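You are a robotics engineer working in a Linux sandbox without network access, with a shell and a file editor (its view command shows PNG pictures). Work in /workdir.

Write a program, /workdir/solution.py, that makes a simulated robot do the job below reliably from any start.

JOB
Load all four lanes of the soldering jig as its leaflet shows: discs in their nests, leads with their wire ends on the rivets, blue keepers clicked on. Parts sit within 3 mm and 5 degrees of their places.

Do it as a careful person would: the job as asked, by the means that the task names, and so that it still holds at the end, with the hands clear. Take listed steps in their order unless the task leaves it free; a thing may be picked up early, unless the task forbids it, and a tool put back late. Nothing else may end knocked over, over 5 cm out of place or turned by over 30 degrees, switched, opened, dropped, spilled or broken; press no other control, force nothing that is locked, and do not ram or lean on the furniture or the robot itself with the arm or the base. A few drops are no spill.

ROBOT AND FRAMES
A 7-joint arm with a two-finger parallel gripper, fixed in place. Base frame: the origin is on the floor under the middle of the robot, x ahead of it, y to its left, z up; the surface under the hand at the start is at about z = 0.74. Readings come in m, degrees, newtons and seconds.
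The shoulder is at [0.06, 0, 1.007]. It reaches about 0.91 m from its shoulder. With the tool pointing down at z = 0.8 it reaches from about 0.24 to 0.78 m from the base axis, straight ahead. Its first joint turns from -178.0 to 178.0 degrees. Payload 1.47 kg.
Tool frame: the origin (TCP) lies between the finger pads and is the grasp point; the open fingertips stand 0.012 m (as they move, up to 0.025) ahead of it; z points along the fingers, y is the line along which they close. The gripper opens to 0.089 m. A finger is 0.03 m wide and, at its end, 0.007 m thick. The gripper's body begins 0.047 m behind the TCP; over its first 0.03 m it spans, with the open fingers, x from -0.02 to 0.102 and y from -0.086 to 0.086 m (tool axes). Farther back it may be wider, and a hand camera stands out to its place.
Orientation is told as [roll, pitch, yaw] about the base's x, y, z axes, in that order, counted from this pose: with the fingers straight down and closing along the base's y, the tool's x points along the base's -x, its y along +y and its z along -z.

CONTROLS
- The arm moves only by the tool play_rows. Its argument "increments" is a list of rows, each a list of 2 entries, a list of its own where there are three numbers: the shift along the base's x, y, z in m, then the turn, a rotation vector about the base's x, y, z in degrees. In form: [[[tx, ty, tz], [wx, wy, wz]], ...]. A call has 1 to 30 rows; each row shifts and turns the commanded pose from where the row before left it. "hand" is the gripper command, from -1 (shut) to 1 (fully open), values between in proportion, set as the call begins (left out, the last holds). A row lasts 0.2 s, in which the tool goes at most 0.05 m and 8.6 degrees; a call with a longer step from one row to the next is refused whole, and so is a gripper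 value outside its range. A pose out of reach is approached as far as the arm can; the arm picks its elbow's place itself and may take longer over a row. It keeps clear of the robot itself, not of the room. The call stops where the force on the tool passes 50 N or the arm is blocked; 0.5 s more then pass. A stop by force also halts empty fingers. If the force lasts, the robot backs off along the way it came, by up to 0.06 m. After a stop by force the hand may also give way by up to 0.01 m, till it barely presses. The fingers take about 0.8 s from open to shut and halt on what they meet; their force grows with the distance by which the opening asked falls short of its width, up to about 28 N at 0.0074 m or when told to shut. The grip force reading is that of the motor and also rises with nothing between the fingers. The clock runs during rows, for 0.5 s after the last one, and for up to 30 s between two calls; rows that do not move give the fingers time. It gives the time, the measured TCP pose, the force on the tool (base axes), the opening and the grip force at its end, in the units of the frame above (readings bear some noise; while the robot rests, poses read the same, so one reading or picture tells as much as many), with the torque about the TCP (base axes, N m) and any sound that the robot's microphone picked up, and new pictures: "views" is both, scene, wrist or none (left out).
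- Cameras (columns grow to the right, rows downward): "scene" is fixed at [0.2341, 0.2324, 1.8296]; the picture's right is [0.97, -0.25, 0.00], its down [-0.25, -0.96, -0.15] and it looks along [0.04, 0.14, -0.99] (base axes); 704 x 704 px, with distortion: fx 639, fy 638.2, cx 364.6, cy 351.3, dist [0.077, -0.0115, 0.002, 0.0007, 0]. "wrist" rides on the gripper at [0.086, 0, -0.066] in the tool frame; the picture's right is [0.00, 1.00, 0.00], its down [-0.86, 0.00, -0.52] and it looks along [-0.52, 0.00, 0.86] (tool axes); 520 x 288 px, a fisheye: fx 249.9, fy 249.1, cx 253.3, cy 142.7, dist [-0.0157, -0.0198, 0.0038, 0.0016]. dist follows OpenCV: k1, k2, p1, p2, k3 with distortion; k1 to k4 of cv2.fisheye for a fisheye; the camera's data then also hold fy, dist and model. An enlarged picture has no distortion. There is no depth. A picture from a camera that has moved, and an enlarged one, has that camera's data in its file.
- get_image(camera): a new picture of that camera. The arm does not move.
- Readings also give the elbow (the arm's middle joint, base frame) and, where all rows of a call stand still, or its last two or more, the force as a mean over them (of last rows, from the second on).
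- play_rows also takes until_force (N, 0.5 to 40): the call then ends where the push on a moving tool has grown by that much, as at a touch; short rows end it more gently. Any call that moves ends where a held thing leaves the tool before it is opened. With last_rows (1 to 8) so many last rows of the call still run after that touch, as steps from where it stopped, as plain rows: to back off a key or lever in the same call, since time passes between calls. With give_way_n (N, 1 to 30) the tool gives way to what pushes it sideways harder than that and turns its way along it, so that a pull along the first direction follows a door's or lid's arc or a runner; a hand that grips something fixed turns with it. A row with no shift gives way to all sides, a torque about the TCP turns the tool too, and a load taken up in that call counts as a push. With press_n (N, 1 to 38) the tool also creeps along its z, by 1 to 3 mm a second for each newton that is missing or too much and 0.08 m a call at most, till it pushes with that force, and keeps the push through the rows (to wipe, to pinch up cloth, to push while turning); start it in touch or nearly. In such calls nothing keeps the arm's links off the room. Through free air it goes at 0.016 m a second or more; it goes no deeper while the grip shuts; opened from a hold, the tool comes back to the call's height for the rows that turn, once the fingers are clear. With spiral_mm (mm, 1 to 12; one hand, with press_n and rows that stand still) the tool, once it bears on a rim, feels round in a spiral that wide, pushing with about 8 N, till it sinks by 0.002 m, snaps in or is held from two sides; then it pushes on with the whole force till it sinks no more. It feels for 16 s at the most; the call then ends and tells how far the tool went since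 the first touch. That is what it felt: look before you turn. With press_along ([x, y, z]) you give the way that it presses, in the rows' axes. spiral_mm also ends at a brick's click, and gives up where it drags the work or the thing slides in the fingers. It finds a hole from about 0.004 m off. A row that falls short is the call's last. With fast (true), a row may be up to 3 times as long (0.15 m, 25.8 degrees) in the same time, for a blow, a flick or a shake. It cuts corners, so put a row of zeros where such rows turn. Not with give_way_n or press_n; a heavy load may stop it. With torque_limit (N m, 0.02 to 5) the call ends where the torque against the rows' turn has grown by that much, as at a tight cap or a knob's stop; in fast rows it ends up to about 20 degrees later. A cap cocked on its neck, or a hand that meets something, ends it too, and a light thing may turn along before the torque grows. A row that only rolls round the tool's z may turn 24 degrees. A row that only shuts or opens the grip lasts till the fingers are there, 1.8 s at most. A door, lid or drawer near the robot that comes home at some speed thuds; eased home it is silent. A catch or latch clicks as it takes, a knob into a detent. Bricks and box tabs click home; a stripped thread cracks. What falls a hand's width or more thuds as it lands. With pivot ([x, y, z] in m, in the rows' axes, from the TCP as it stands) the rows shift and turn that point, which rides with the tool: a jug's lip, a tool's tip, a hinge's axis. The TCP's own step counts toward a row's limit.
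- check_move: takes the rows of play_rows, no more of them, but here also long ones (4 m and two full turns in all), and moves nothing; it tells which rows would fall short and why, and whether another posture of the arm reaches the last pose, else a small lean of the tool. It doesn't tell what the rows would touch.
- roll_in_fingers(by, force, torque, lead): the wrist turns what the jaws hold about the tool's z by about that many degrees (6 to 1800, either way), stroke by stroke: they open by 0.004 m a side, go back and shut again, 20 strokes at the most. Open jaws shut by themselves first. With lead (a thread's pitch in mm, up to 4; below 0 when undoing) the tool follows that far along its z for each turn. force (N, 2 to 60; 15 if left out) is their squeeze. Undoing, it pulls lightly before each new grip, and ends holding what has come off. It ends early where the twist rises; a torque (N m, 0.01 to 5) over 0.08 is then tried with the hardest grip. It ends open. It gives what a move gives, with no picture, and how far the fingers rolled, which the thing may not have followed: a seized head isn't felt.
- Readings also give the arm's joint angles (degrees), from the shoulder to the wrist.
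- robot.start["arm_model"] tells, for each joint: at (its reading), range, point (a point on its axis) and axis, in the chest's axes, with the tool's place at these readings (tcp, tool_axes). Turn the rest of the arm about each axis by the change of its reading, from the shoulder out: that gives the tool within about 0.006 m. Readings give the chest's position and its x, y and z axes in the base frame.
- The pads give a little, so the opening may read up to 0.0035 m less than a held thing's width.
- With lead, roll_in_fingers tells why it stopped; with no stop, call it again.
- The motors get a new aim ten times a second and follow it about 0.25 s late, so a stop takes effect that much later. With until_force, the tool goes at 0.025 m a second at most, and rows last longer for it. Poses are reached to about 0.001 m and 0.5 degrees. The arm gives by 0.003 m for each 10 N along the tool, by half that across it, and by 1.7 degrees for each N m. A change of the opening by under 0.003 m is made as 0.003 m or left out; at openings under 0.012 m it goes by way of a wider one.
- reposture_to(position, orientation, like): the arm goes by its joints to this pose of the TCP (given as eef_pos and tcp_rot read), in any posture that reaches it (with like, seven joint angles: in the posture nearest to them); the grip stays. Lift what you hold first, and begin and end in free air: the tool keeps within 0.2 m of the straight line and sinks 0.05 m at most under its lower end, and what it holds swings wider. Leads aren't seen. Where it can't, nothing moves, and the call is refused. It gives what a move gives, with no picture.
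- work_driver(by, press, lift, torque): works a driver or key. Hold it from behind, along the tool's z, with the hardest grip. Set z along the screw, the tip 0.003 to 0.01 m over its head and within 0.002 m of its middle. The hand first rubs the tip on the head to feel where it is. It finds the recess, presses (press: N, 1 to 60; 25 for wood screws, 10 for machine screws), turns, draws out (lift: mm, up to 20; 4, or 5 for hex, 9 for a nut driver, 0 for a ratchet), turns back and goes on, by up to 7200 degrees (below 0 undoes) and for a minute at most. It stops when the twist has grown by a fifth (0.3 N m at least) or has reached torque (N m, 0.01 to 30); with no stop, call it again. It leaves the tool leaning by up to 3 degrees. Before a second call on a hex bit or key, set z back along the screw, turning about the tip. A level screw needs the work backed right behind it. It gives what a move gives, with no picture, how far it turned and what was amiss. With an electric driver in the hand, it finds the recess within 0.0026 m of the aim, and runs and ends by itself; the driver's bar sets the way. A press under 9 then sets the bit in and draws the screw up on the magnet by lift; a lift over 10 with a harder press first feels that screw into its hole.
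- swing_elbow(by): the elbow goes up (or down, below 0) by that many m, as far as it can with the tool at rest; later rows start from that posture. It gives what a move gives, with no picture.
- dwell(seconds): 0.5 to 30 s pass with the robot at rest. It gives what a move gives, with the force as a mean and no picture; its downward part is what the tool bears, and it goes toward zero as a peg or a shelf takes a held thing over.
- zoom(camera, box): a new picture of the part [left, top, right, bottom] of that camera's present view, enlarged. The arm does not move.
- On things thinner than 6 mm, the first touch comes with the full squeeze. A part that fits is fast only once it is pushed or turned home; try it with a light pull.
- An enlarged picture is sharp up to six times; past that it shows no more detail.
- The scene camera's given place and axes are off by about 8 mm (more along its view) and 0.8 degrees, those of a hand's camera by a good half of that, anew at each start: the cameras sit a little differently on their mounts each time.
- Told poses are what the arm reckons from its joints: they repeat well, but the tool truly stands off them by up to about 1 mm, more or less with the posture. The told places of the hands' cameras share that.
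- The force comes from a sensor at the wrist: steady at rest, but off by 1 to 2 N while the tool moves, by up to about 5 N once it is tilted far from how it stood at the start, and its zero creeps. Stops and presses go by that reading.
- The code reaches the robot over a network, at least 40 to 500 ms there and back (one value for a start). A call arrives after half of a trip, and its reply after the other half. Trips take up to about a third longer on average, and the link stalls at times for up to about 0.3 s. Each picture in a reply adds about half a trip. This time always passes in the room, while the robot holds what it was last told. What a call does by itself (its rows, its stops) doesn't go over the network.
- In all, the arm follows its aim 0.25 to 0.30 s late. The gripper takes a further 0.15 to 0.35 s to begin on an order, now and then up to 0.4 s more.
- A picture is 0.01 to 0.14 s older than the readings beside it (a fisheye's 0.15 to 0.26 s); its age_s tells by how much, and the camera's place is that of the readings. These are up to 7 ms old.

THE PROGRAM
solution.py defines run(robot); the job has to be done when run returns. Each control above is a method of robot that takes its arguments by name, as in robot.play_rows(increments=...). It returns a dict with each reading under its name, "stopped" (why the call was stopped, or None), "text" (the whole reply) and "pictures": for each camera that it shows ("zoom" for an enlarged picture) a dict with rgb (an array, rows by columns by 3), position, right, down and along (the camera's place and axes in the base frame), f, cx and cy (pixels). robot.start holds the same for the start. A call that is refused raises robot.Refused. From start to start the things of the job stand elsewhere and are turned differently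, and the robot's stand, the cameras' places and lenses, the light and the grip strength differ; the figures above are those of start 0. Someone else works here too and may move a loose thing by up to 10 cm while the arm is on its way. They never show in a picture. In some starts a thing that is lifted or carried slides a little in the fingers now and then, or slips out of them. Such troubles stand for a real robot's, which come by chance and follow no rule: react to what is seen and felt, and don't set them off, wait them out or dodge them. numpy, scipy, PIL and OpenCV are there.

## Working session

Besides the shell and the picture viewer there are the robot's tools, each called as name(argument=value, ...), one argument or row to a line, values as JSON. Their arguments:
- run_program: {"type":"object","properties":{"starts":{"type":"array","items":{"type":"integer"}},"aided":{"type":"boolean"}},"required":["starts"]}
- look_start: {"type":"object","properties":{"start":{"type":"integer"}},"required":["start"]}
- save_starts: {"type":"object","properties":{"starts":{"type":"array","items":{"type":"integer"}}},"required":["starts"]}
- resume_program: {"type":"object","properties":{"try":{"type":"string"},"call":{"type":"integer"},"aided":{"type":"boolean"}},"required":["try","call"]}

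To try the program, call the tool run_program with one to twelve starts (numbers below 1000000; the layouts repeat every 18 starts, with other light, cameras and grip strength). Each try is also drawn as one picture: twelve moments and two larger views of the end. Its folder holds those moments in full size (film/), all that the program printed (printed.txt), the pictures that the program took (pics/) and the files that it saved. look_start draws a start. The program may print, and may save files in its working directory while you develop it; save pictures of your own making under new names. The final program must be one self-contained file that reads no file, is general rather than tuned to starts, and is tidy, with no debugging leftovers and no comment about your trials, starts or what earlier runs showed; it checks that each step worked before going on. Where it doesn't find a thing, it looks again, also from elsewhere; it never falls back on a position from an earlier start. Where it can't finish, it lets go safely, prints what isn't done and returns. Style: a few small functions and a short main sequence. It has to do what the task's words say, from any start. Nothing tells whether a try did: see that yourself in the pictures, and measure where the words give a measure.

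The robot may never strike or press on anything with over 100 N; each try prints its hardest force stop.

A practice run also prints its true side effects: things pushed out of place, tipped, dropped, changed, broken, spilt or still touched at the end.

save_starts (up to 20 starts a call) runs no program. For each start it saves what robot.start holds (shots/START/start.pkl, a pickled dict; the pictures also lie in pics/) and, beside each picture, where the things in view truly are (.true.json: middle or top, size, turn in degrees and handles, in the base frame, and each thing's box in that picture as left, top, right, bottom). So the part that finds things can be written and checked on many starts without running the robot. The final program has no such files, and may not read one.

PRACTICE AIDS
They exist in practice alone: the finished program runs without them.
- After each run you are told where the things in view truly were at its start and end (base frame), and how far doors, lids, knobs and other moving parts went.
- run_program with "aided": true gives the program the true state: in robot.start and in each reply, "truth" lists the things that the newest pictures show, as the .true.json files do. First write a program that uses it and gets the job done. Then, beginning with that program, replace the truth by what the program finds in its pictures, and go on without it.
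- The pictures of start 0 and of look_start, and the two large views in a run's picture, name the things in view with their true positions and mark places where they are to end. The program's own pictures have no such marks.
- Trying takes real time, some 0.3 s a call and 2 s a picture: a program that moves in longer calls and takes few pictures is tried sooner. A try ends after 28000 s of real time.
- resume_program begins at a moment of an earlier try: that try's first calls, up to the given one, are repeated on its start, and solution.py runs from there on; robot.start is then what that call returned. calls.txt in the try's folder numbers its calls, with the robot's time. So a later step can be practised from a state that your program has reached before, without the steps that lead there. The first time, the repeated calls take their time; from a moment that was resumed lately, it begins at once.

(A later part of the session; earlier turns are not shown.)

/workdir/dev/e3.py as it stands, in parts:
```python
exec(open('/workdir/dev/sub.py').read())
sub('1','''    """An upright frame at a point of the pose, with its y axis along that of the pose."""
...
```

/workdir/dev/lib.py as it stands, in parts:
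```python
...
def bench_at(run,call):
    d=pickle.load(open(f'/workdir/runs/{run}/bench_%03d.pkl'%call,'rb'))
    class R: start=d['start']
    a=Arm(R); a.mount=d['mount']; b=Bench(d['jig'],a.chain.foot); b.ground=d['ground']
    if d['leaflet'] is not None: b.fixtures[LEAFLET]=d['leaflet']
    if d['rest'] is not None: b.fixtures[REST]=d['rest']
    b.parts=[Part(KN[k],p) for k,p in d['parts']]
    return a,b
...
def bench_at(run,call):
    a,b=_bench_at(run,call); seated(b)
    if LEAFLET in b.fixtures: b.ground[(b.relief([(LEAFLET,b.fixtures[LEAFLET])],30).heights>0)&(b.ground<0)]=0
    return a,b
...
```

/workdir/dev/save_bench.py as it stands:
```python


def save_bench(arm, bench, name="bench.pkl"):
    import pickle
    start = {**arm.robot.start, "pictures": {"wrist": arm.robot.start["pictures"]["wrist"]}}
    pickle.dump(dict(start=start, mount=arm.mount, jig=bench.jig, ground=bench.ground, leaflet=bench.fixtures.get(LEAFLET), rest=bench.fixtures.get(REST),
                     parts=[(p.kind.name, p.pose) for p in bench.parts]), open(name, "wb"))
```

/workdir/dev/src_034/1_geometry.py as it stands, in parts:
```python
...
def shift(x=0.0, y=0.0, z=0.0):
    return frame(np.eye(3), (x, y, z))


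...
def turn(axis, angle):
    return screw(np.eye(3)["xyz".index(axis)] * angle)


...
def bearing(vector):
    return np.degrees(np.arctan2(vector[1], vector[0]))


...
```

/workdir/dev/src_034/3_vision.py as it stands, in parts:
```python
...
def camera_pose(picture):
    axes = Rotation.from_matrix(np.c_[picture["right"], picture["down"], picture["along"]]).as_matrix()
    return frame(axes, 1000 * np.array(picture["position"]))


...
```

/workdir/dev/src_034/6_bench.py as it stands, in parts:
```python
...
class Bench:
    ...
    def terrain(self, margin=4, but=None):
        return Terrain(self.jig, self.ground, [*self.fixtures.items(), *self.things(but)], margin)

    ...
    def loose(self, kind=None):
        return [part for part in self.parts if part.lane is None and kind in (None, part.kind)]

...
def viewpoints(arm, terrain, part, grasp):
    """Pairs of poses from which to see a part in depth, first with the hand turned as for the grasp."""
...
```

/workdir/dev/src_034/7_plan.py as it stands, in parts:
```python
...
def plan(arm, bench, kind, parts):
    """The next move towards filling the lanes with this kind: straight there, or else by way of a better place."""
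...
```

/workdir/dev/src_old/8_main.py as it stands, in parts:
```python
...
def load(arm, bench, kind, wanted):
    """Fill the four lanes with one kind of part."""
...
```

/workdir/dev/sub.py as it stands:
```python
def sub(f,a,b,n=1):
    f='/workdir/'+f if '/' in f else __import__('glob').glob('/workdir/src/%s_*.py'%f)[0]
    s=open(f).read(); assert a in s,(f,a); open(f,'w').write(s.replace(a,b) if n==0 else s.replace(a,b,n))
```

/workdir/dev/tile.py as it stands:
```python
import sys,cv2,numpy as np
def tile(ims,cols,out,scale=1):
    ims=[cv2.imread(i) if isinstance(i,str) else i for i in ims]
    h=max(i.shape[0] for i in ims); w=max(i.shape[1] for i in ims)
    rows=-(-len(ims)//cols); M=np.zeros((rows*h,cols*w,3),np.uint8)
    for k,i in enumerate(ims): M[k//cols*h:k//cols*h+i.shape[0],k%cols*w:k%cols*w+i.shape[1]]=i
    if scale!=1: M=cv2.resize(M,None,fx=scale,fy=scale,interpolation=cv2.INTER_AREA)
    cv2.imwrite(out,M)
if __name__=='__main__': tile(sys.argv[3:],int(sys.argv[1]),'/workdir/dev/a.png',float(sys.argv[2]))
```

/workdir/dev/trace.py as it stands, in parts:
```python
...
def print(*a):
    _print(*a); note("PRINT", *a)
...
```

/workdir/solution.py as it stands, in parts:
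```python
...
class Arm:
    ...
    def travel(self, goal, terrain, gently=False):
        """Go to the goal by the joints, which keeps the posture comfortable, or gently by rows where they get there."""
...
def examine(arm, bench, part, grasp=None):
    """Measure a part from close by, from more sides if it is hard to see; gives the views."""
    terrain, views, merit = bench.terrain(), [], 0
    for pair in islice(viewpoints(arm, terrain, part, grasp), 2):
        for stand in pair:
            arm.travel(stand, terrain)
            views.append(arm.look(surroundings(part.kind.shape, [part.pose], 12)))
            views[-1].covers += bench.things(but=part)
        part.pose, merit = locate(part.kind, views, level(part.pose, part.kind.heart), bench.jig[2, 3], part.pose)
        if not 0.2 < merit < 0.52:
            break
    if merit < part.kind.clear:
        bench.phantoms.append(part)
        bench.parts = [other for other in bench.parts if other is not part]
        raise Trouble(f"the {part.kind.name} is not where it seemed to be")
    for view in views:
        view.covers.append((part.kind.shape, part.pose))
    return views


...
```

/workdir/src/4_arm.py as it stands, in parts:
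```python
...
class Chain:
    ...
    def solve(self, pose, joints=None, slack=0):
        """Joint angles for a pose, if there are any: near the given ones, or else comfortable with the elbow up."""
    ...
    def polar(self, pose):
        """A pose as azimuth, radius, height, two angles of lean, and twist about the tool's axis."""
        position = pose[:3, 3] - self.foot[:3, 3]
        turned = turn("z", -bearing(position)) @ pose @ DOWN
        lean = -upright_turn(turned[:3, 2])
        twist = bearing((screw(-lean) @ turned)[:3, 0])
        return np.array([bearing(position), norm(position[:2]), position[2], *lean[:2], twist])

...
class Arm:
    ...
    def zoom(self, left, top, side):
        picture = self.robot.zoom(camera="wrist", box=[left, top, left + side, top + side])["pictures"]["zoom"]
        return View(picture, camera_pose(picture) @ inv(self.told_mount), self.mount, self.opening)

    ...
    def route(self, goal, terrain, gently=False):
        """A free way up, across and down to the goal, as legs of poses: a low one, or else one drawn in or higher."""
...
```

View /workdir/dev/a.png

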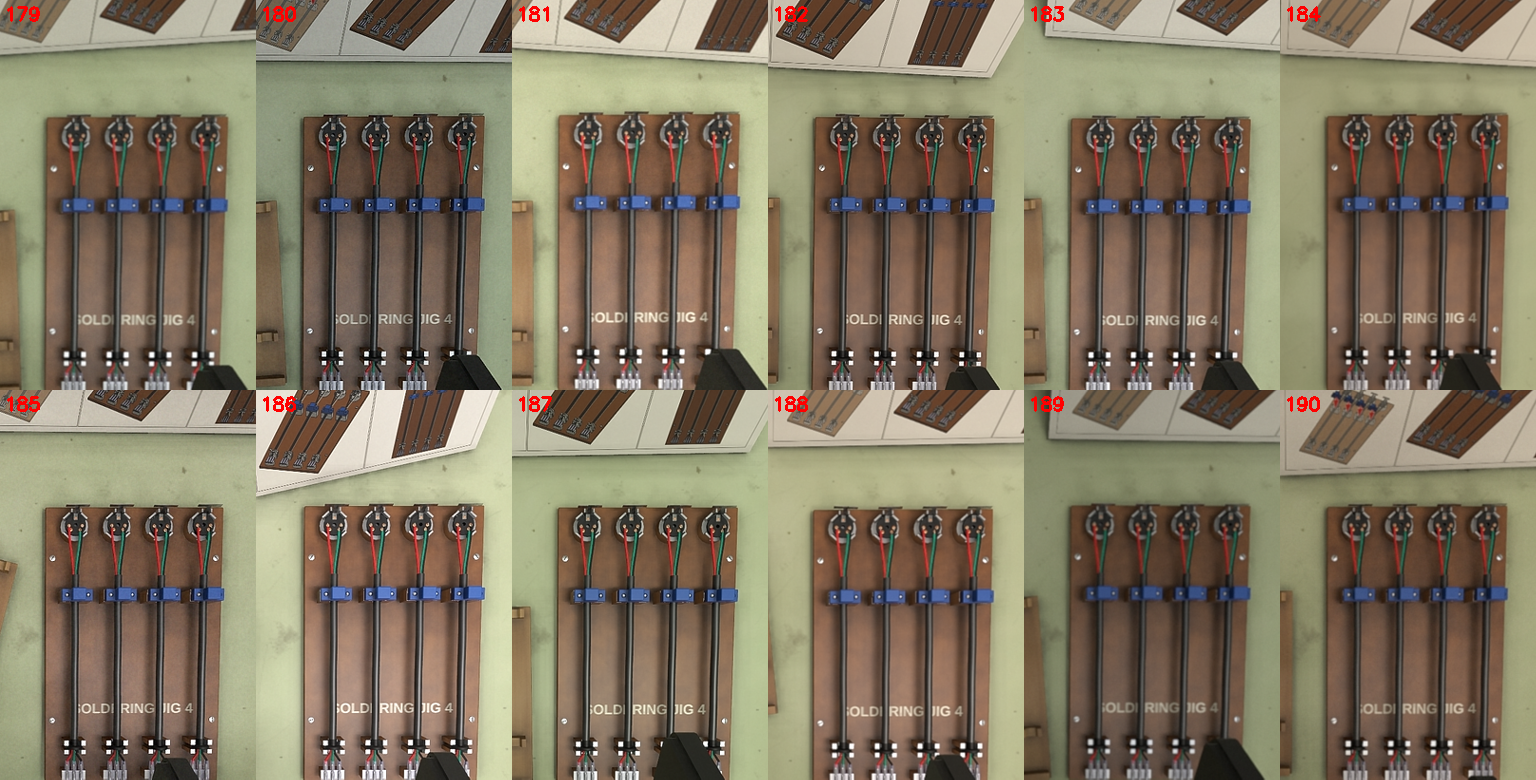

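```bash
cd /workdir; cat dev/build.sh dev/ctx.sh dev/log.sh; cat dev/trace.py | head -120; dev/build.sh dev/save_bench.py dev/trace.py; wc -l solution.py
```

```text
#!/bin/bash
# build.sh [extra.py ...]  : development build (with recorder)
cd /workdir; cat src/[1-9]_*.py "$@" dev/hook.py > solution.py; python3 -m py_compile solution.py && wc -l solution.py
#!/bin/bash
# ctx.sh run pattern before [exclude]
grep -Ev "${4:- jig | hold | stock }" /workdir/runs/$1/log.txt | grep -B$3 -E "$2" | sed 's/\. / /g; s/\.\]/]/g; s/-0 /0 /g; s/  */ /g; s/\[ /[/g; s/ \]/]/g; s/stopped in row/row/; s/: the force on the tool / F /; s/play_rows//; s/ None$//; s/PRINT Setback:/!!/; s/.until_force.: /uf/' | cut -c1-140
#!/bin/bash
# log.sh run from to [grep -v pattern]
awk -v a=$2 -v b=$3 '$1>=a && $1<=b' /workdir/runs/$1/log.txt | grep -Ev "${4:- jig | hold }" | sed 's/\. / /g; s/\.\]/]/g; s/-0 /0 /g; s/  */ /g; s/\[ /[/g; s/ \]/]/g; s/stopped in row/row/; s/: the force on the tool / F /; s/play_rows//; s/ None$//; s/PRINT Trying again://; s/.until_force.: /uf/' | cut -c1-135


# ---- development tracing
def _pp(pose, ref=None):
    if ref is not None: pose = inv(ref) @ pose
    return "%s %s" % (pose[:3, 3].round(1), turn_vector(pose).round(1))
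def _wrap(name, before=None, after=None):
    f = globals()[name]
    def g(*a, **k):
        s = before(*a, **k) if before else None
        r = f(*a, **k)
        if after: after(s, r, *a, **k)
        return r
    globals()[name] = g
def _desc(s, m, arm, b, kind, parts):
    if not m: return note("NO PLAN", kind.name, len(parts))
    t = m.part.pose @ m.grasp.pose; g = m.goal @ m.grasp.pose
    if len(parts) == 1: note(("DRAG w%d l%d d%d/%d " % (m.grasp.width, 180 - tilt(t[:3, 2]), *apart(m.goal, m.part.pose)) if m.way else "") + "MOVE %s c%.1f o%d lane %s t%d>%d pick %s put %s from %s to %s" % (m.part.kind.name, m.grasp.cost, m.opening - m.grasp.width, m.lane, tilt(m.part.pose[:3, 2]), tilt(m.settled[:3, 2]), arm.chain.polar(t).round().astype(int)[[1, 3, 4, 5]], arm.chain.polar(g).round().astype(int)[[1, 3, 4, 5]], (inv(b.jig) @ m.part.pose)[:3, 3].astype(int), (inv(b.jig) @ m.settled)[:2, 3].astype(int)))
_wrap("plan", None, _desc)
LOCS = []
def _loc(s, r, kind, views, spot, table, *exp):
    names = {k.shape: k.name for k in KINDS}
    LOCS.append(dict(call=len(LOG) - 1, kind=kind.name, spot=spot, table=table, exp=exp, pose=r[0], merit=r[1], views=[(v.call, v.camera, [(names[c], p) for c, p in v.covers[1:]]) for v in views]))
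    _pickle.dump(LOCS, open("locs.pkl", "wb"))
    if exp: note(" examine #%d" % (len(LOG) - 1), kind.name, _pp(r[0], exp[0]), "tilt %d like %.2f" % (tilt(r[0][:3, 2]), r[1]))
_wrap("locate", None, _loc)
_zoom = Arm.zoom
def _z(self, *a):
    v = _zoom(self, *a); v.call = len(LOG) - 1; return v
Arm.zoom = _z
_wrap("take_stock", lambda b, v: note(" stock", ["%s%.2f" % (p.kind.name[0], likeness(p.kind.shape, v[:4], p.pose)) for p in b.parts]), lambda s, r, b, v: note(" stock", ["%s%.2f" % (p.kind.name[0], likeness(p.kind.shape, v[:4], p.pose)) for p in b.loose()]))
_wrap("pick", None, lambda s, r, arm, b, m: note(" picked w %.1f" % arm.opening, _pp(arm.hold @ m.grasp.pose)))
_wrap("measure_hold", lambda arm, b, g: arm.hold, lambda s, v, arm, b, g: note(" hold #%d" % (len(LOG) - 1), _pp(arm.hold, s), "w %.1f" % arm.opening))
_jas = jig_as_seen
_wrap("jig_as_seen", None, lambda s, r, b, v: note(" jig", _pp(r, b.jig)))
_wrap("survey", None, lambda s, r, arm, b: (note("SURVEY #%d" % (len(LOG) - 1), "".join(p.kind.name[0].upper() if p.lane else p.kind.name[0] for p in b.parts)), save_bench(arm, b, "bench_%03d.pkl" % len(LOG))))
_print = print
def print(*a):
    _print(*a); note("PRINT", *a)
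_secure = secure
def secure(arm, bench, part, views):
    jig, m = _jas(bench, views), shift(*part.kind.shape.middle)
    for lane, seat in product(bench.empty_lanes(part.kind), part.kind.seats):
        off = inv(jig @ shift(y=lane) @ seat @ m) @ part.pose @ m
        if norm(off[:3, 3]) < 20 and norm(turn_vector(off)) < 90: note(" seat", _pp(off))
    return _secure(arm, bench, part, views)
_wrap("calibrate", None, lambda s, b, *a: note("CAL", b.jig[:3, 3], "%.2f" % bearing(b.jig[:3, 0])))
1742 solution.py
1742 solution.py
```

run_program(
  starts=[181,190,184],
)

```text
start 181: the program ran to its end; ended at 941 s after 494 calls; force stops 0; side effects: none; picture: runs/035_start181/film.png
truly, at the start (base frame, m): black holder disc middle [0.49, 0.246, 0.751], turned 169.0 degrees; straight holder lead middle [0.212, 0.632, 0.766], turned -45.0 degrees; black holder disc middle [0.769, 0.386, 0.751], turned 5.0 degrees; straight holder lead middle [0.242, 0.603, 0.766], turned -45.0 degrees; black holder disc middle [0.622, 0.42, 0.751], turned -54.0 degrees; straight holder lead middle [0.199, 0.697, 0.747], turned -44.0 degrees; black holder disc middle [0.56, 0.166, 0.751], turned 179.0 degrees; straight holder lead middle [0.378, 0.57, 0.756], turned 125.0 degrees; blue keeper middle [0.695, 0.321, 0.747], turned -63.0 degrees; blue keeper middle [0.519, 0.197, 0.747], turned 49.0 degrees; blue keeper middle [0.649, 0.286, 0.747], turned 176.0 degrees; blue keeper middle [0.551, 0.307, 0.747], turned 145.0 degrees
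truly, at the end (base frame, m): black holder disc middle [0.516, 0.56, 0.773], turned -135.0 degrees; straight holder lead middle [0.439, 0.409, 0.77], turned -45.0 degrees; black holder disc middle [0.59, 0.486, 0.773], turned -135.0 degrees; straight holder lead middle [0.476, 0.372, 0.77], turned -45.0 degrees; black holder disc middle [0.553, 0.523, 0.773], turned -135.0 degrees; straight holder lead middle [0.402, 0.446, 0.77], turned -45.0 degrees; black holder disc middle [0.48, 0.596, 0.773], turned -135.0 degrees; straight holder lead middle [0.366, 0.483, 0.77], turned -45.0 degrees; blue keeper middle [0.416, 0.534, 0.785], turned -45.0 degrees; blue keeper middle [0.527, 0.424, 0.785], turned 135.0 degrees; blue keeper middle [0.49, 0.46, 0.785], turned 135.0 degrees; blue keeper middle [0.453, 0.497, 0.785], turned 135.0 degrees
All four lanes are loaded.
sim 940 cpu 201 calls 495 pics 96

start 190: the program ran to its end; ended at 1073 s after 653 calls; force stops 0; side effects: none; picture: runs/035_start190/film.png
truly, at the start (base frame, m): black holder disc middle [0.611, -0.28, 0.751], turned 109.0 degrees; straight holder lead middle [0.453, 0.308, 0.766], turned -90.0 degrees; black holder disc middle [0.419, -0.223, 0.751], turned 175.0 degrees; straight holder lead middle [0.472, 0.365, 0.747], turned 85.0 degrees; black holder disc middle [0.375, -0.144, 0.751], turned 101.0 degrees; straight holder lead middle [0.453, 0.224, 0.766], turned -90.0 degrees; black holder disc middle [0.529, -0.286, 0.751], turned -112.0 degrees; straight holder lead middle [0.431, 0.13, 0.752], turned 81.0 degrees; blue keeper middle [0.426, -0.164, 0.747], turned -113.0 degrees; blue keeper middle [0.538, -0.233, 0.747], turned 7.0 degrees;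 blue keeper middle [0.555, -0.168, 0.747], turned -61.0 degrees; blue keeper middle [0.311, -0.249, 0.747], turned 71.0 degrees; lead rest middle [0.417, 0.245, 0.754], turned -90.0 degrees
truly, at the end (base frame, m): black holder disc middle [0.61, -0.021, 0.773], turned -180.0 degrees; straight holder lead middle [0.45, -0.021, 0.77], turned -90.0 degrees; black holder disc middle [0.61, -0.073, 0.773], turned -180.0 degrees; straight holder lead middle [0.45, 0.031, 0.77], turned -90.0 degrees; black holder disc middle [0.61, 0.031, 0.773], turned -180.0 degrees; straight holder lead middle [0.45, -0.073, 0.77], turned -90.0 degrees; black holder disc middle [0.61, 0.083, 0.773], turned -180.0 degrees; straight holder lead middle [0.45, 0.083, 0.77], turned -90.0 degrees; blue keeper middle [0.522, -0.073, 0.785], turned -90.0 degrees; blue keeper middle [0.522, 0.083, 0.785], turned 90.0 degrees; blue keeper middle [0.522, -0.021, 0.785], turned 90.0 degrees; blue keeper middle [0.522, 0.031, 0.785], turned 90.0 degrees
Setback: the disc could not be lifted cleanly.
Setback: the disc slipped out of the fingers.
Setback: the disc slipped out of the fingers.
Setback: the disc could not be lifted cleanly.
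All four lanes are loaded.
sim 1073 cpu 220 calls 654 pics 132

start 184: the program ran to its end; ended at 957 s after 586 calls; force stops 0; side effects: none; picture: runs/035_start184/film.png
truly, at the start (base frame, m): black holder disc middle [0.523, -0.185, 0.751], turned -6.0 degrees; straight holder lead middle [0.464, 0.385, 0.757], turned -84.0 degrees; black holder disc middle [0.289, -0.143, 0.751], turned -49.0 degrees; straight holder lead middle [0.509, 0.313, 0.766], turned -90.0 degrees; black holder disc middle [0.493, -0.273, 0.751], turned -118.0 degrees; straight holder lead middle [0.466, -0.062, 0.756], turned -178.0 degrees; black holder disc middle [0.654, -0.058, 0.751], turned -112.0 degrees; straight holder lead middle [0.512, 0.182, 0.747], turned -97.0 degrees; blue keeper middle [0.371, -0.255, 0.747], turned 86.0 degrees; blue keeper middle [0.374, -0.182, 0.747], turned -99.0 degrees; blue keeper middle [0.319, -0.206, 0.747], turned -103.0 degrees; blue keeper middle [0.583, -0.178, 0.747], turned -160.0 degrees
truly, at the end (base frame, m): black holder disc middle [0.61, 0.031, 0.773], turned -180.0 degrees; straight holder lead middle [0.45, 0.032, 0.77], turned -90.0 degrees; black holder disc middle [0.61, -0.021, 0.773], turned 180.0 degrees; straight holder lead middle [0.45, -0.02, 0.77], turned -90.0 degrees; black holder disc middle [0.61, 0.083, 0.773], turned -178.0 degrees; straight holder lead middle [0.45, -0.072, 0.77], turned -90.0 degrees; black holder disc middle [0.61, -0.073, 0.773], turned -179.0 degrees; straight holder lead middle [0.45, 0.084, 0.77], turned -90.0 degrees; blue keeper middle [0.522, 0.083, 0.785], turned 90.0 degrees; blue keeper middle [0.522, -0.021, 0.785], turned 90.0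 degrees; blue keeper middle [0.522, -0.073, 0.785], turned 90.0 degrees; blue keeper middle [0.522, 0.031, 0.785], turned 90.0 degrees
Setback: the lead did not go into its place.
All four lanes are loaded.
sim 957 cpu 235 calls 587 pics 117
```

```bash
cd /workdir; cp dev/final_034.py solution.py; dev/ctx.sh 035_start184 'Setback' 22; echo ----; dev/ctx.sh 035_start190 'Setback' 4; echo; awk '{t=$2; if (t-p>6) print p, $0; p=t}' runs/034_start181/calls.txt | head -60
```

```text
 295.4 picked w 9.3 [-0.2 0 -0.3] [0.3 0.1 0.3]
 303.2 call 205  {uf3} row 8 F [0.4172, -0.0199, 0.7911] [0.5, 0.5, -0.2]
 311.1 examine #214 lead [-0.5 0.3 -0.5] [0 0.1 -0.1] tilt 0 like 0.69
 311.1 seat [-0.3 0.1 -0.4] [0 0.1 -0.2]
 319.1 examine #220 lead [-1.4 -0.3 1.1] [-0.3 0.1 0.1] tilt 5 like 0.66
 319.1 MOVE lead c0.8 o14 lane 26 t5>0 pick [558 4 5 -38] put [389 0 0 -5] from [-170 368 28] to [-185 25]
 330.3 picked w 9.3 [-0.1 0 -0.4] [0.1 0 -0.3]
 337.7 call 230  {uf3} row 7 F [0.448, 0.0319, 0.7981] [0.2, 0.6, -0.2]
 342.1 call 233  {uf3} row 8 F [0.4469, 0.0318, 0.7909] [0.5, 0.9, -0.1]
 350.2 examine #242 lead [0.2 0.5 0.3] [0 0.4 -0.2] tilt 0 like 0.66
 350.2 seat [0.5 0.3 -0.2] [0 0.4 -0.2]
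 358.5 examine #248 lead [-0.7 -0.3 0] [0 0 0.2] tilt 1 like 0.64
 358.5 MOVE lead c0.8 o14 lane 78 t1>0 pick [485 1 1 -29] put [396 0 0 -12] from [-122 189 10] to [-185 77]
 370.5 picked w 9.3 [-0.4 0 0.1] [0 -0.1 0.1]
 376.6 call 258  {uf3} row 7 F [0.4487, 0.0845, 0.798] [0.3, 0.9, -0.1]
 380.7 call 261  {uf3} row 8 F [0.4477, 0.0842, 0.7956] [0.6, 0.7, 0.0]
 384.8 call 264  {uf3} row 6 F [0.446, 0.0846, 0.7979] [0.3, 0.3, -0.2]
 389.0 call 267  {uf3} row 7 F [0.4503, 0.0843, 0.7972] [0.7, 0.7, 0.1]
 393.1 call 270  {uf3} row 7 F [0.4445, 0.0846, 0.798] [0.4, 0.8, -0.4]
 397.1 call 273  {uf3} row 6 F [0.4519, 0.0843, 0.7982] [0.3, 0.9, -0.3]
 401.3 call 276  {uf3} row 7 F [0.4433, 0.0842, 0.7976] [0.4, 0.3, 0.0]
 405.5 call 279  {uf3} row 7 F [0.4532, 0.0841, 0.7972] [0.8, 0.3, 0.5]
 406.5 !! the lead did not go into its place.
----
 102.0 examine #65 disc [-0.2 -0.6 -0.5] [0.4 0.1 0.1] tilt 0 like 0.79
 102.0 seat [-0.3 -0.7 0] [0.4 0.1 0.2]
 110.6 examine #72 disc [0.8 0 0] [0 0 0.3] tilt 0 like 0.95
 110.6 MOVE disc c0.0 o14 lane 26 t0>0 pick [625 -19 -20 -44] put [561 -1 -27 -3] from [88 -282 0] to [85 26]
 121.1 !! the disc could not be lifted cleanly.
--
 146.8 examine #97 disc [0 -1.3 0] [0 0 2.4] tilt 0 like 0.92
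 146.8 MOVE disc c0.0 o14 lane 26 t0>0 pick [431 12 -24 26] put [561 -1 -27 -3] from [-106 -228 0] to [85 26]
 161.8 picked w 27.9 [-0.7 0 0.4] [0.1 -0.1 0.1]
 163.0 call 104  {} row 4: the held thing left th [0.445, -0.2153, 0.8451] [0.3, -0.2, 0.4]
 163.0 !! the disc slipped out of the fingers.
--
 189.8 examine #121 disc [0.7 -0.3 0] [0 0 0.6] tilt 0 like 0.77
 189.8 MOVE disc c0.0 o14 lane 26 t0>0 pick [352 -22 -16 -53] put [561 -1 -27 -3] from [-148 -146 0] to [85 26]
 201.6 picked w 27.9 [0 0 -0.3] [-0.1 -0.1 0]
 204.3 call 129  {} row 11: the held thing left t [0.5081, -0.0593, 0.8453] [-0.3, 0.3, 0.0]
 204.3 !! the disc slipped out of the fingers.
--
 259.1 examine #165 disc [-0.2 -0.7 0.1] [0.3 -0.6 0.1] tilt 0 like 0.90
 259.1 seat [-0.2 -0.2 0.3] [0.2 -0.6 0.1]
 269.2 examine #172 disc [0.3 -0.2 0] [0 0 0.2] tilt 0 like 0.86
 269.2 MOVE disc c3.0 o14 lane None t0>0 pick [687 17 -14 -36] put [553 0 -22 -88] from [155 -276 0] to [26 -276]
 279.4 !! the disc could not be lifted cleanly.

55.8 39 70.8 s reposture_to
215.7 131 222.6 s play_rows
253.2 150 260.1 s play_rows
287.1 173 296.9 s reposture_to
329.3 197 338.9 s reposture_to
482.5 289 494.6 s reposture_to
513.4 301 520.3 s play_rows
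552.3 324 562.5 s reposture_to
636.7 381 659.8 s play_rows
688.8 400 708.4 s play_rows
725.0 410 737.4 s play_rows
747.9 419 764.3 s play_rows
817.0 450 837.5 s play_rows
852.5 460 861.4 s play_rows
905.2 488 911.7 s play_rows
928.2 500 951.5 s play_rows
979.1 519 1006.1 s play_rows
1055.5 550 1075.0 s play_rows
```

View /workdir/runs/034_start181/film.png

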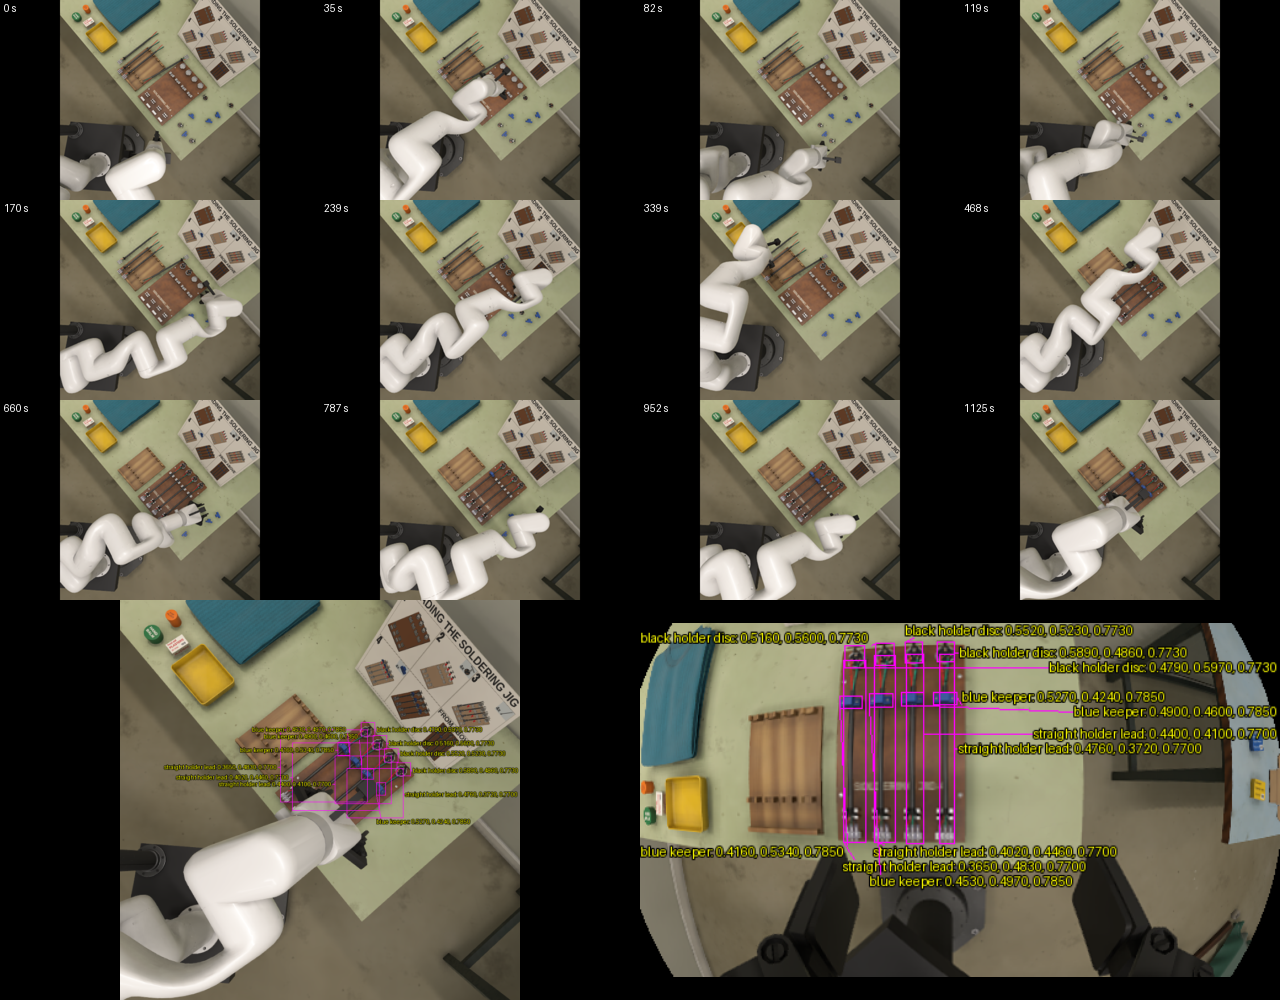

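```bash
cd /workdir; dev/log.sh 035_start184 358 500 'NOTHING' | grep -v 'call 2[67]'; sed -n 255,292p runs/034_start181/calls.txt | awk '{printf "%s:%s:%s ", $1,$2,substr($4,1,4)}'
```

```text
 358.5 examine #248 lead [-0.7 -0.3 0] [0 0 0.2] tilt 1 like 0.64
 358.5 jig [-1.3 -0.6 -0.4] [0 0 -0]
 358.5 MOVE lead c0.8 o14 lane 78 t1>0 pick [485 1 1 -29] put [396 0 0 -12] from [-122 189 10] to [-185 77]
 370.5 picked w 9.3 [-0.4 0 0.1] [0 -0.1 0.1]
 373.4 hold #256 [0 -0.4 0] [0 0 -0.1] w 9.3
 373.4 jig [0.1 0.3 0.3] [0 0 -0]
 376.6 call 258  {uf3} row 7 F [0.4487, 0.0845, 0.798] [0.3, 0.9, -0.1]
 406.5 PRINT Setback: the lead did not go into its place.
 414.3 call 283  {uf3} row 7 F [0.5544, -0.2305, 0.7702] [0.5, 0.5, -0.1]
 426.1 stock ['l0.54', 'l0.49', 'l0.51', 'k0.45', 'k0.46', 'k0.44', 'k0.44', 'd0.79', 'd0.68', 'd0.74', 'd0.72']
 426.1 stock ['k0.45', 'k0.46', 'k0.44', 'k0.44', 'l0.62']
 426.1 SURVEY #295 LLLkkkkDDDDl
 439.6 examine #301 lead [-0.2 -0.6 0] [0 0 0.1] tilt 1 like 0.68
 439.6 jig [0 0.7 -0.3] [0 0 -0.1]
 439.6 MOVE lead c0.1 o14 lane 78 t1>0 pick [515 0 1 0] put [367 0 0 -13] from [-67 -188 10] to [-185 77]
 448.9 picked w 9.3 [-0.3 0 0] [0.1 -0.1 -0.1]
 452.6 hold #309 [0 0.1 0] [0 0 -0.4] w 9.3
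 452.6 jig [0 -0.2 0] [0 0 -0]
 455.4 call 311  {uf3} row 5 F [0.4179, 0.0839, 0.8013] [0.4, 1.0, -0.3]
 459.9 call 314  {uf3} row 8 F [0.417, 0.0837, 0.7906] [0.4, 1.2, 0.7]
 468.1 examine #323 lead [-0.5 0.7 -0.3] [0 0.1 -0.2] tilt 0 like 0.69
 468.1 seat [-0.3 0.1 -0.5] [0 0.1 -0.3]
 468.1 jig [-0.1 0.2 0] [0 0 0.1]
 478.4 stock ['l0.54', 'l0.49', 'l0.51', 'k0.45', 'k0.46', 'k0.44', 'k0.44', 'd0.75', 'd0.71', 'd0.74', 'd0.71', 'l0.50']
 478.4 stock ['k0.45', 'k0.46', 'k0.44', 'k0.44']
 478.4 SURVEY #332 LLLkkkkDDDDL
 490.2 examine #338 lead [0.2 0.3 0.5] [0 0.1 -0.1] tilt 0 like 0.61
 490.2 seat [0.2 0.4 0.4] [0.1 0.1 -0.1]
 490.2 jig [0 -0.3 -0.1] [-0.1 0 0]
 499.0 examine #344 lead [-0.5 0.5 -0.2] [0 0.1 -0.1] tilt 0 like 0.62
 499.0 seat [-0.2 0.3 0] [0.1 0.1 -0.1]
 499.0 jig [-0.3 0 -0.3] [-0.1 0 0]
255:429.0:play 256:430.8:play 257:432.4:play 258:434.2:play 259:437.5:play 260:437.8:zoom 261:439.3:play 262:441.0:play 263:442.2:play 264:443.4:play 265:446.2:play 266:447.6:play 267:449.1:play 268:450.2:play 269:452.2:repo 270:454.4:play 271:454.7:zoom 272:456.0:repo 273:457.4:play 274:457.7:zoom 275:462.9:repo 276:464.3:play 277:464.5:zoom 278:466.4:play 279:467.8:play 280:469.9:play 281:474.7:repo 282:476.1:play 283:476.3:zoom 284:476.8:zoom 285:479.6:repo 286:481.8:play 287:482.1:zoom 288:482.5:zoom 289:494.6:repo 290:496.1:play 291:496.3:zoom 292:497.7:repo 
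```

```bash
cd /workdir; ls runs/034_start181/pics | sed -n 1,400p | tr '\n' ' ' | cut -c1-600; echo; ls runs/035_start181/*.pkl; python3 - <<'EOF'
import glob,json
F=sorted(glob.glob('/workdir/runs/034_start181/pics/*zoom.png')); print(len(F))
calls=[int(l.split()[0]) for l in open('/workdir/runs/034_start181/calls.txt') if 'zoom' in l]; print(len(calls))
import cv2,numpy as np
sel=[f for f,c in zip(F,calls) if c in (260,271,274,277,283,287,291,294)]
print(sel)
cv2.imwrite('/workdir/dev/b.png',np.vstack([np.hstack([cv2.resize(cv2.imread(f),(380,380)) for f in sel[k:k+4]]) for k in (0,4)]))
EOF
```

```text
000_scene.json 000_scene.png 000_wrist.json 000_wrist.png 005_zoom.json 005_zoom.png 006_zoom.json 006_zoom.png 010_zoom.json 010_zoom.png 014_zoom.json 014_zoom.png 018_zoom.json 018_zoom.png 022_zoom.json 022_zoom.png 025_zoom.json 025_zoom.png 029_zoom.json 029_zoom.png 033_zoom.json 033_zoom.png 036_zoom.json 036_zoom.png 042_zoom.json 042_zoom.png 043_zoom.json 043_zoom.png 046_zoom.json 046_zoom.png 047_zoom.json 047_zoom.png 051_zoom.json 051_zoom.png 055_zoom.json 055_zoom.png 067_zoom.json 067_zoom.png 077_zoom.json 077_zoom.png 080_zoom.json 080_zoom.png 084_zoom.json 084_zoom.png 08

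runs/035_start181/bench_039.pkl
runs/035_start181/bench_174.pkl
runs/035_start181/bench_284.pkl
runs/035_start181/bench_495.pkl
runs/035_start181/calls.pkl
runs/035_start181/locs.pkl
123
123
['/workdir/runs/034_start181/pics/300_zoom.png', '/workdir/runs/034_start181/pics/312_zoom.png', '/workdir/runs/034_start181/pics/315_zoom.png', '/workdir/runs/034_start181/pics/318_zoom.png', '/workdir/runs/034_start181/pics/325_zoom.png', '/workdir/runs/034_start181/pics/329_zoom.png', '/workdir/runs/034_start181/pics/334_zoom.png', '/workdir/runs/034_start181/pics/337_zoom.png']
```

View /workdir/dev/b.png

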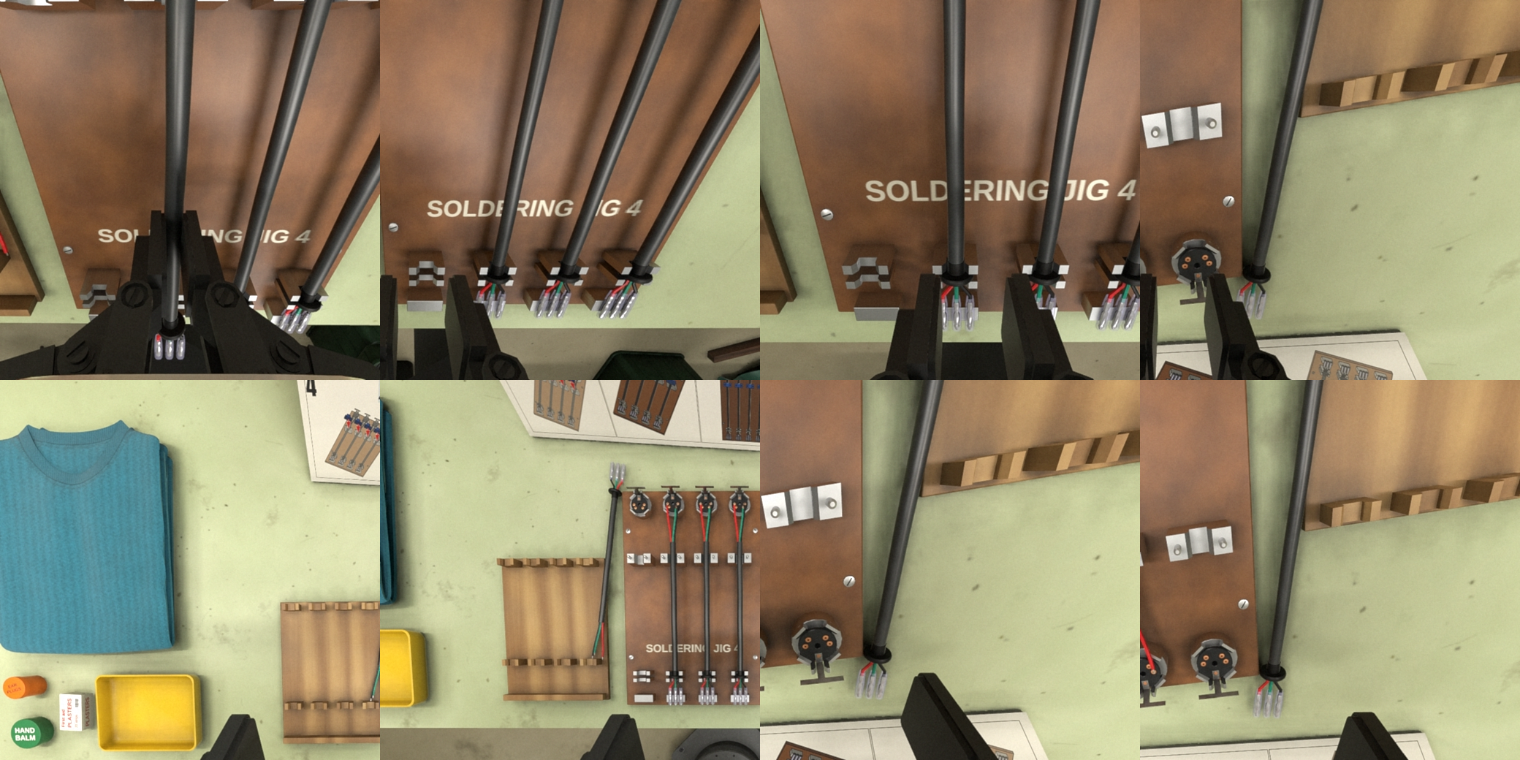

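```bash
cd /workdir; cat > dev/st4.py <<'EOF'
exec(open('/workdir/dev/lib.py').read())
a,b=bench_at('035_start181',174)
def tool(n):
    j=json.load(open(f'/workdir/runs/034_start181/pics/{n}_zoom.json')); 
    return j
print(tool(318))
for p in b.loose(LEAD): print((inv(b.jig)@p.pose)[:3,3], bearing((inv(b.jig)@p.pose)[:3,0]))
EOF
OMP_NUM_THREADS=1 python3 dev/st4.py
```

```text
{'position': [0.4061, 0.5239, 0.9047], 'right': [-0.6006, 0.7995, -0.0013], 'down': [0.6864, 0.5166, 0.5118], 'along': [0.4099, 0.3066, -0.8591], 'f': 349.9, 'cx': 38.7, 'cy': 340.3, 'age_s': 0.175}
[-187.61  250.84   24.35] -0.15388458303277622
[-187.91  293.14   23.77] -0.13357829988511907
[-150.46  346.28   10.12] 0.48105778897790036
[109.26 112.33  20.64] 170.19941691394362
```

```bash
cd /workdir; cat > dev/st4.py <<'EOF'
exec(open('/workdir/dev/lib.py').read())
a,b=bench_at('035_start181',174)
def tool(n): return camera_pose(json.load(open(f'/workdir/runs/034_start181/pics/{n}_zoom.json')))@inv(a.told_mount)
def at(pose): a.aim=pose; a.reading={**a.reading,'joint angles':a.chain.solve(pose),'width':0.0232}
L=b.loose(LEAD); p=L[-1]
for q,y in zip(L[:3],(-78,-26,26)): q.pose,q.lane=b.jig@shift(y=y)@LEAD.seats[0],y
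p.pose=b.jig@shift(109,122,10.5)@turn('z',174.5)
at(tool(315)); T=b.terrain(); m=plan(a,b,LEAD,b.loose())
print('actual',a.chain.polar(tool(318)),a.chain.solve(tool(318)))
for pair in viewpoints(a,T,p,m.grasp):
    for s in pair: print(a.chain.polar(s),a.chain.solve(s))
    at(pair[0]); print('between',bool(a.route(pair[1],T))); at(tool(315))
t=tool(318); at(t)
for dy in (65,-65,130,-130):
    g=t@shift(y=dy); print(dy,a.chain.polar(g),a.chain.solve(g),bool(a.route(g,T)))
EOF
OMP_NUM_THREADS=1 python3 dev/st4.py
```

```text
actual [ 54.22 709.35 837.7   -0.03   0.32 162.71] [  54.23   62.14   -0.01   42.67   -0.02   75.5  -162.69]
[ 59.15 690.29 833.91  -5.05 -14.12 -19.67] [61.92 41.53 -2.03 84.21 -6.16 40.41 25.3 ]
[ 53.92 671.2  833.91  -3.74 -14.53 -14.44] [56.08 37.56 -1.6  91.14 -4.95 36.94 19.05]
between True
[ 58.31 668.69 822.68   0.27 -31.     0.5 ] [ 57.94  33.98   0.42 108.72   0.59   6.3   -1.14]
[ 52.76 672.41 822.68   3.27 -30.83   6.05] [ 48.45  34.65   4.88 107.48   7.     7.23 -13.8 ]
between True
[ 57.03 718.01 836.12   9.5   -3.13  71.78] [ 53.31  60.07   1.79  47.82   8.63  69.66 -77.46]
[ 58.8  656.59 836.12   9.4   -3.42  70.01] [ 54.57  42.     1.95  79.57   9.97  55.87 -78.23]
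between True
[ 60.3  706.95 836.12  -9.48  -3.18 -71.49] [64.06 55.67 -1.69 55.69 -9.   66.19 77.8 ]
[ 58.46 645.65 836.12  -9.38  -3.48 -69.65] [ 62.82  39.65  -2.04  83.56 -10.16  54.2   78.24]
between True
[ 58.25 612.49 852.74   0.54 -55.     0.56] [ 54.7   29.68   3.84 132.98   0.75 -37.6   -2.59]
[ 52.2  616.56 852.74   6.33 -54.63   6.61] [ 23.62  33.44  29.38 132.02   1.8  -35.74 -19.99]
between True
65 [ 59.09 731.31 837.56  -0.01   0.32 157.84] None False
-65 [ 49.08 692.81 837.85  -0.06   0.32 167.85] [  45.14   55.24    7.71   55.37   -6.8    70.09 -165.  ] True
130 [ 63.64 758.22 837.41   0.02   0.32 153.29] None False
-130 [ 43.73 682.09 837.99  -0.09   0.31 173.19] [  31.92   53.37   21.27   61.16  -18.29   68.77 -165.  ] True
```

```bash
cd /workdir; ls -d runs/02[3-9]_start* runs/03*_start* | wc -l; cat runs/02[3-9]_start*/printed.txt runs/03*_start*/printed.txt | grep -E "^(Setback|Trying|Not)" | sed -E 's/(disc|lead|keeper)/X/; s/\(.*//' | sort | uniq -c | sort -rn
```

```text
125
     54 Setback: the X is not where it seemed to be.
     46 Setback: forced drop of a X.
     45 Setback: the X slipped out of the fingers.
     41 Setback: the X could not be lifted cleanly.
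     28 Setback: the X cannot be taken.
     28 Setback: fd.
     24 Setback: the X does not sit in its place.
     20 Setback: forced drop.
      8 Setback: the fingers did not shut squarely on the X.
      8 Setback: no loose X was found.
      7 Setback: there is no free way for the arm.
      7 Not loaded: 4 X
      6 Setback: a X has been knocked out of its place.
      6 Not loaded: 1 X
      5 Setback: the X did not go into its place.
      4 Setback: the fingers met something on their way to the X.
      2 Setback: the fingertips did not meet the X.
      2 Setback: the arm was stopped 
```

```bash
cd /workdir; grep -c "no free way" runs/02[3-9]_start*/printed.txt runs/03*_start*/printed.txt | grep -v ':0'; grep -l "Not loaded" runs/02[3-9]_start*/printed.txt runs/03*_start*/printed.txt | tr '\n' ' '; for r in $(grep -l "no free way" runs/02[3-9]_start*/printed.txt | cut -d/ -f2); do echo "== $r"; dev/ctx.sh $r 'no free way' 2 | head -12; done
```

```text
runs/024_start115/printed.txt:2
runs/026_start133/printed.txt:2
runs/031_start151/printed.txt:2
runs/034_start181/printed.txt:1
runs/023_start100/printed.txt runs/023_start106/printed.txt runs/024_start109/printed.txt runs/024_start113/printed.txt runs/025_start124/printed.txt runs/026_start128/printed.txt runs/028_start1/printed.txt runs/028_start10/printed.txt runs/028_start12/printed.txt runs/028_start5/printed.txt runs/028_start6/printed.txt runs/028_start7/printed.txt runs/028_start9/printed.txt == 024_start115
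 836.5 examine #489 keeper [0 1.3 -1.2] [-0.7 0 0] tilt 89 like 0.65
 836.5 MOVE keeper c5.1 o14 lane None t89>0 pick [385 -2 -15 171] put [525 0 -47 0] from [-89 -197 6] to [33 -263]
 848.2 !! there is no free way for the arm.
--
 875.1 examine #506 keeper [0 0.2 -0.6] [0.7 0 0] tilt 89 like 0.65
 875.1 MOVE keeper c4.8 o14 lane None t89>0 pick [391 -2 -15 171] put [521 0 -47 0] from [-88 -197 6] to [22 -279]
 887.4 !! there is no free way for the arm.
== 026_start133
 863.7 examine #427 keeper [0 0.5 -0.2] [-0.3 0 0] tilt 89 like 0.66
 863.7 MOVE keeper c5.1 o14 lane None t89>0 pick [386 -2 -15 171] put [525 0 -47 0] from [-90 -197 6] to [50 -232]
 878.5 !! there is no free way for the arm.
--
 912.3 examine #444 keeper [0 -0.2 -0.2] [-0.1 0 0] tilt 89 like 0.70
 912.3 MOVE keeper c4.8 o14 lane None t89>0 pick [392 -2 -15 171] put [521 0 -47 0] from [-90 -197 6] to [40 -248]
 916.1 !! there is no free way for the arm.
```

```bash
cd /workdir; python3 - <<'EOF'
exec(open('/workdir/dev/sub.py').read())
sub('6','''        for stand in pair:
            arm.travel(stand, terrain)
''','''        for stand in (pose for pose in pair if arm.route(pose, terrain)):
            arm.travel(stand, terrain)
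''')
sub('6','''        if not 0.2 < merit < 0.52:
''','''        if len(views) > 1 and not 0.2 < merit < 0.52:
''')
EOF
cat src/[1-8]_*.py > solution.py; python3 -m py_compile solution.py; diff dev/final_034.py solution.py; awk 'length>120' solution.py | wc -l; cp solution.py dev/final_036.py; rm -rf dev/src_036; cp -r src dev/src_036
```

```text
1124c1124
<         for stand in pair:
---
>         for stand in (pose for pose in pair if arm.route(pose, terrain)):
1129c1129
<         if not 0.2 < merit < 0.52:
---
>         if len(views) > 1 and not 0.2 < merit < 0.52:
0
```

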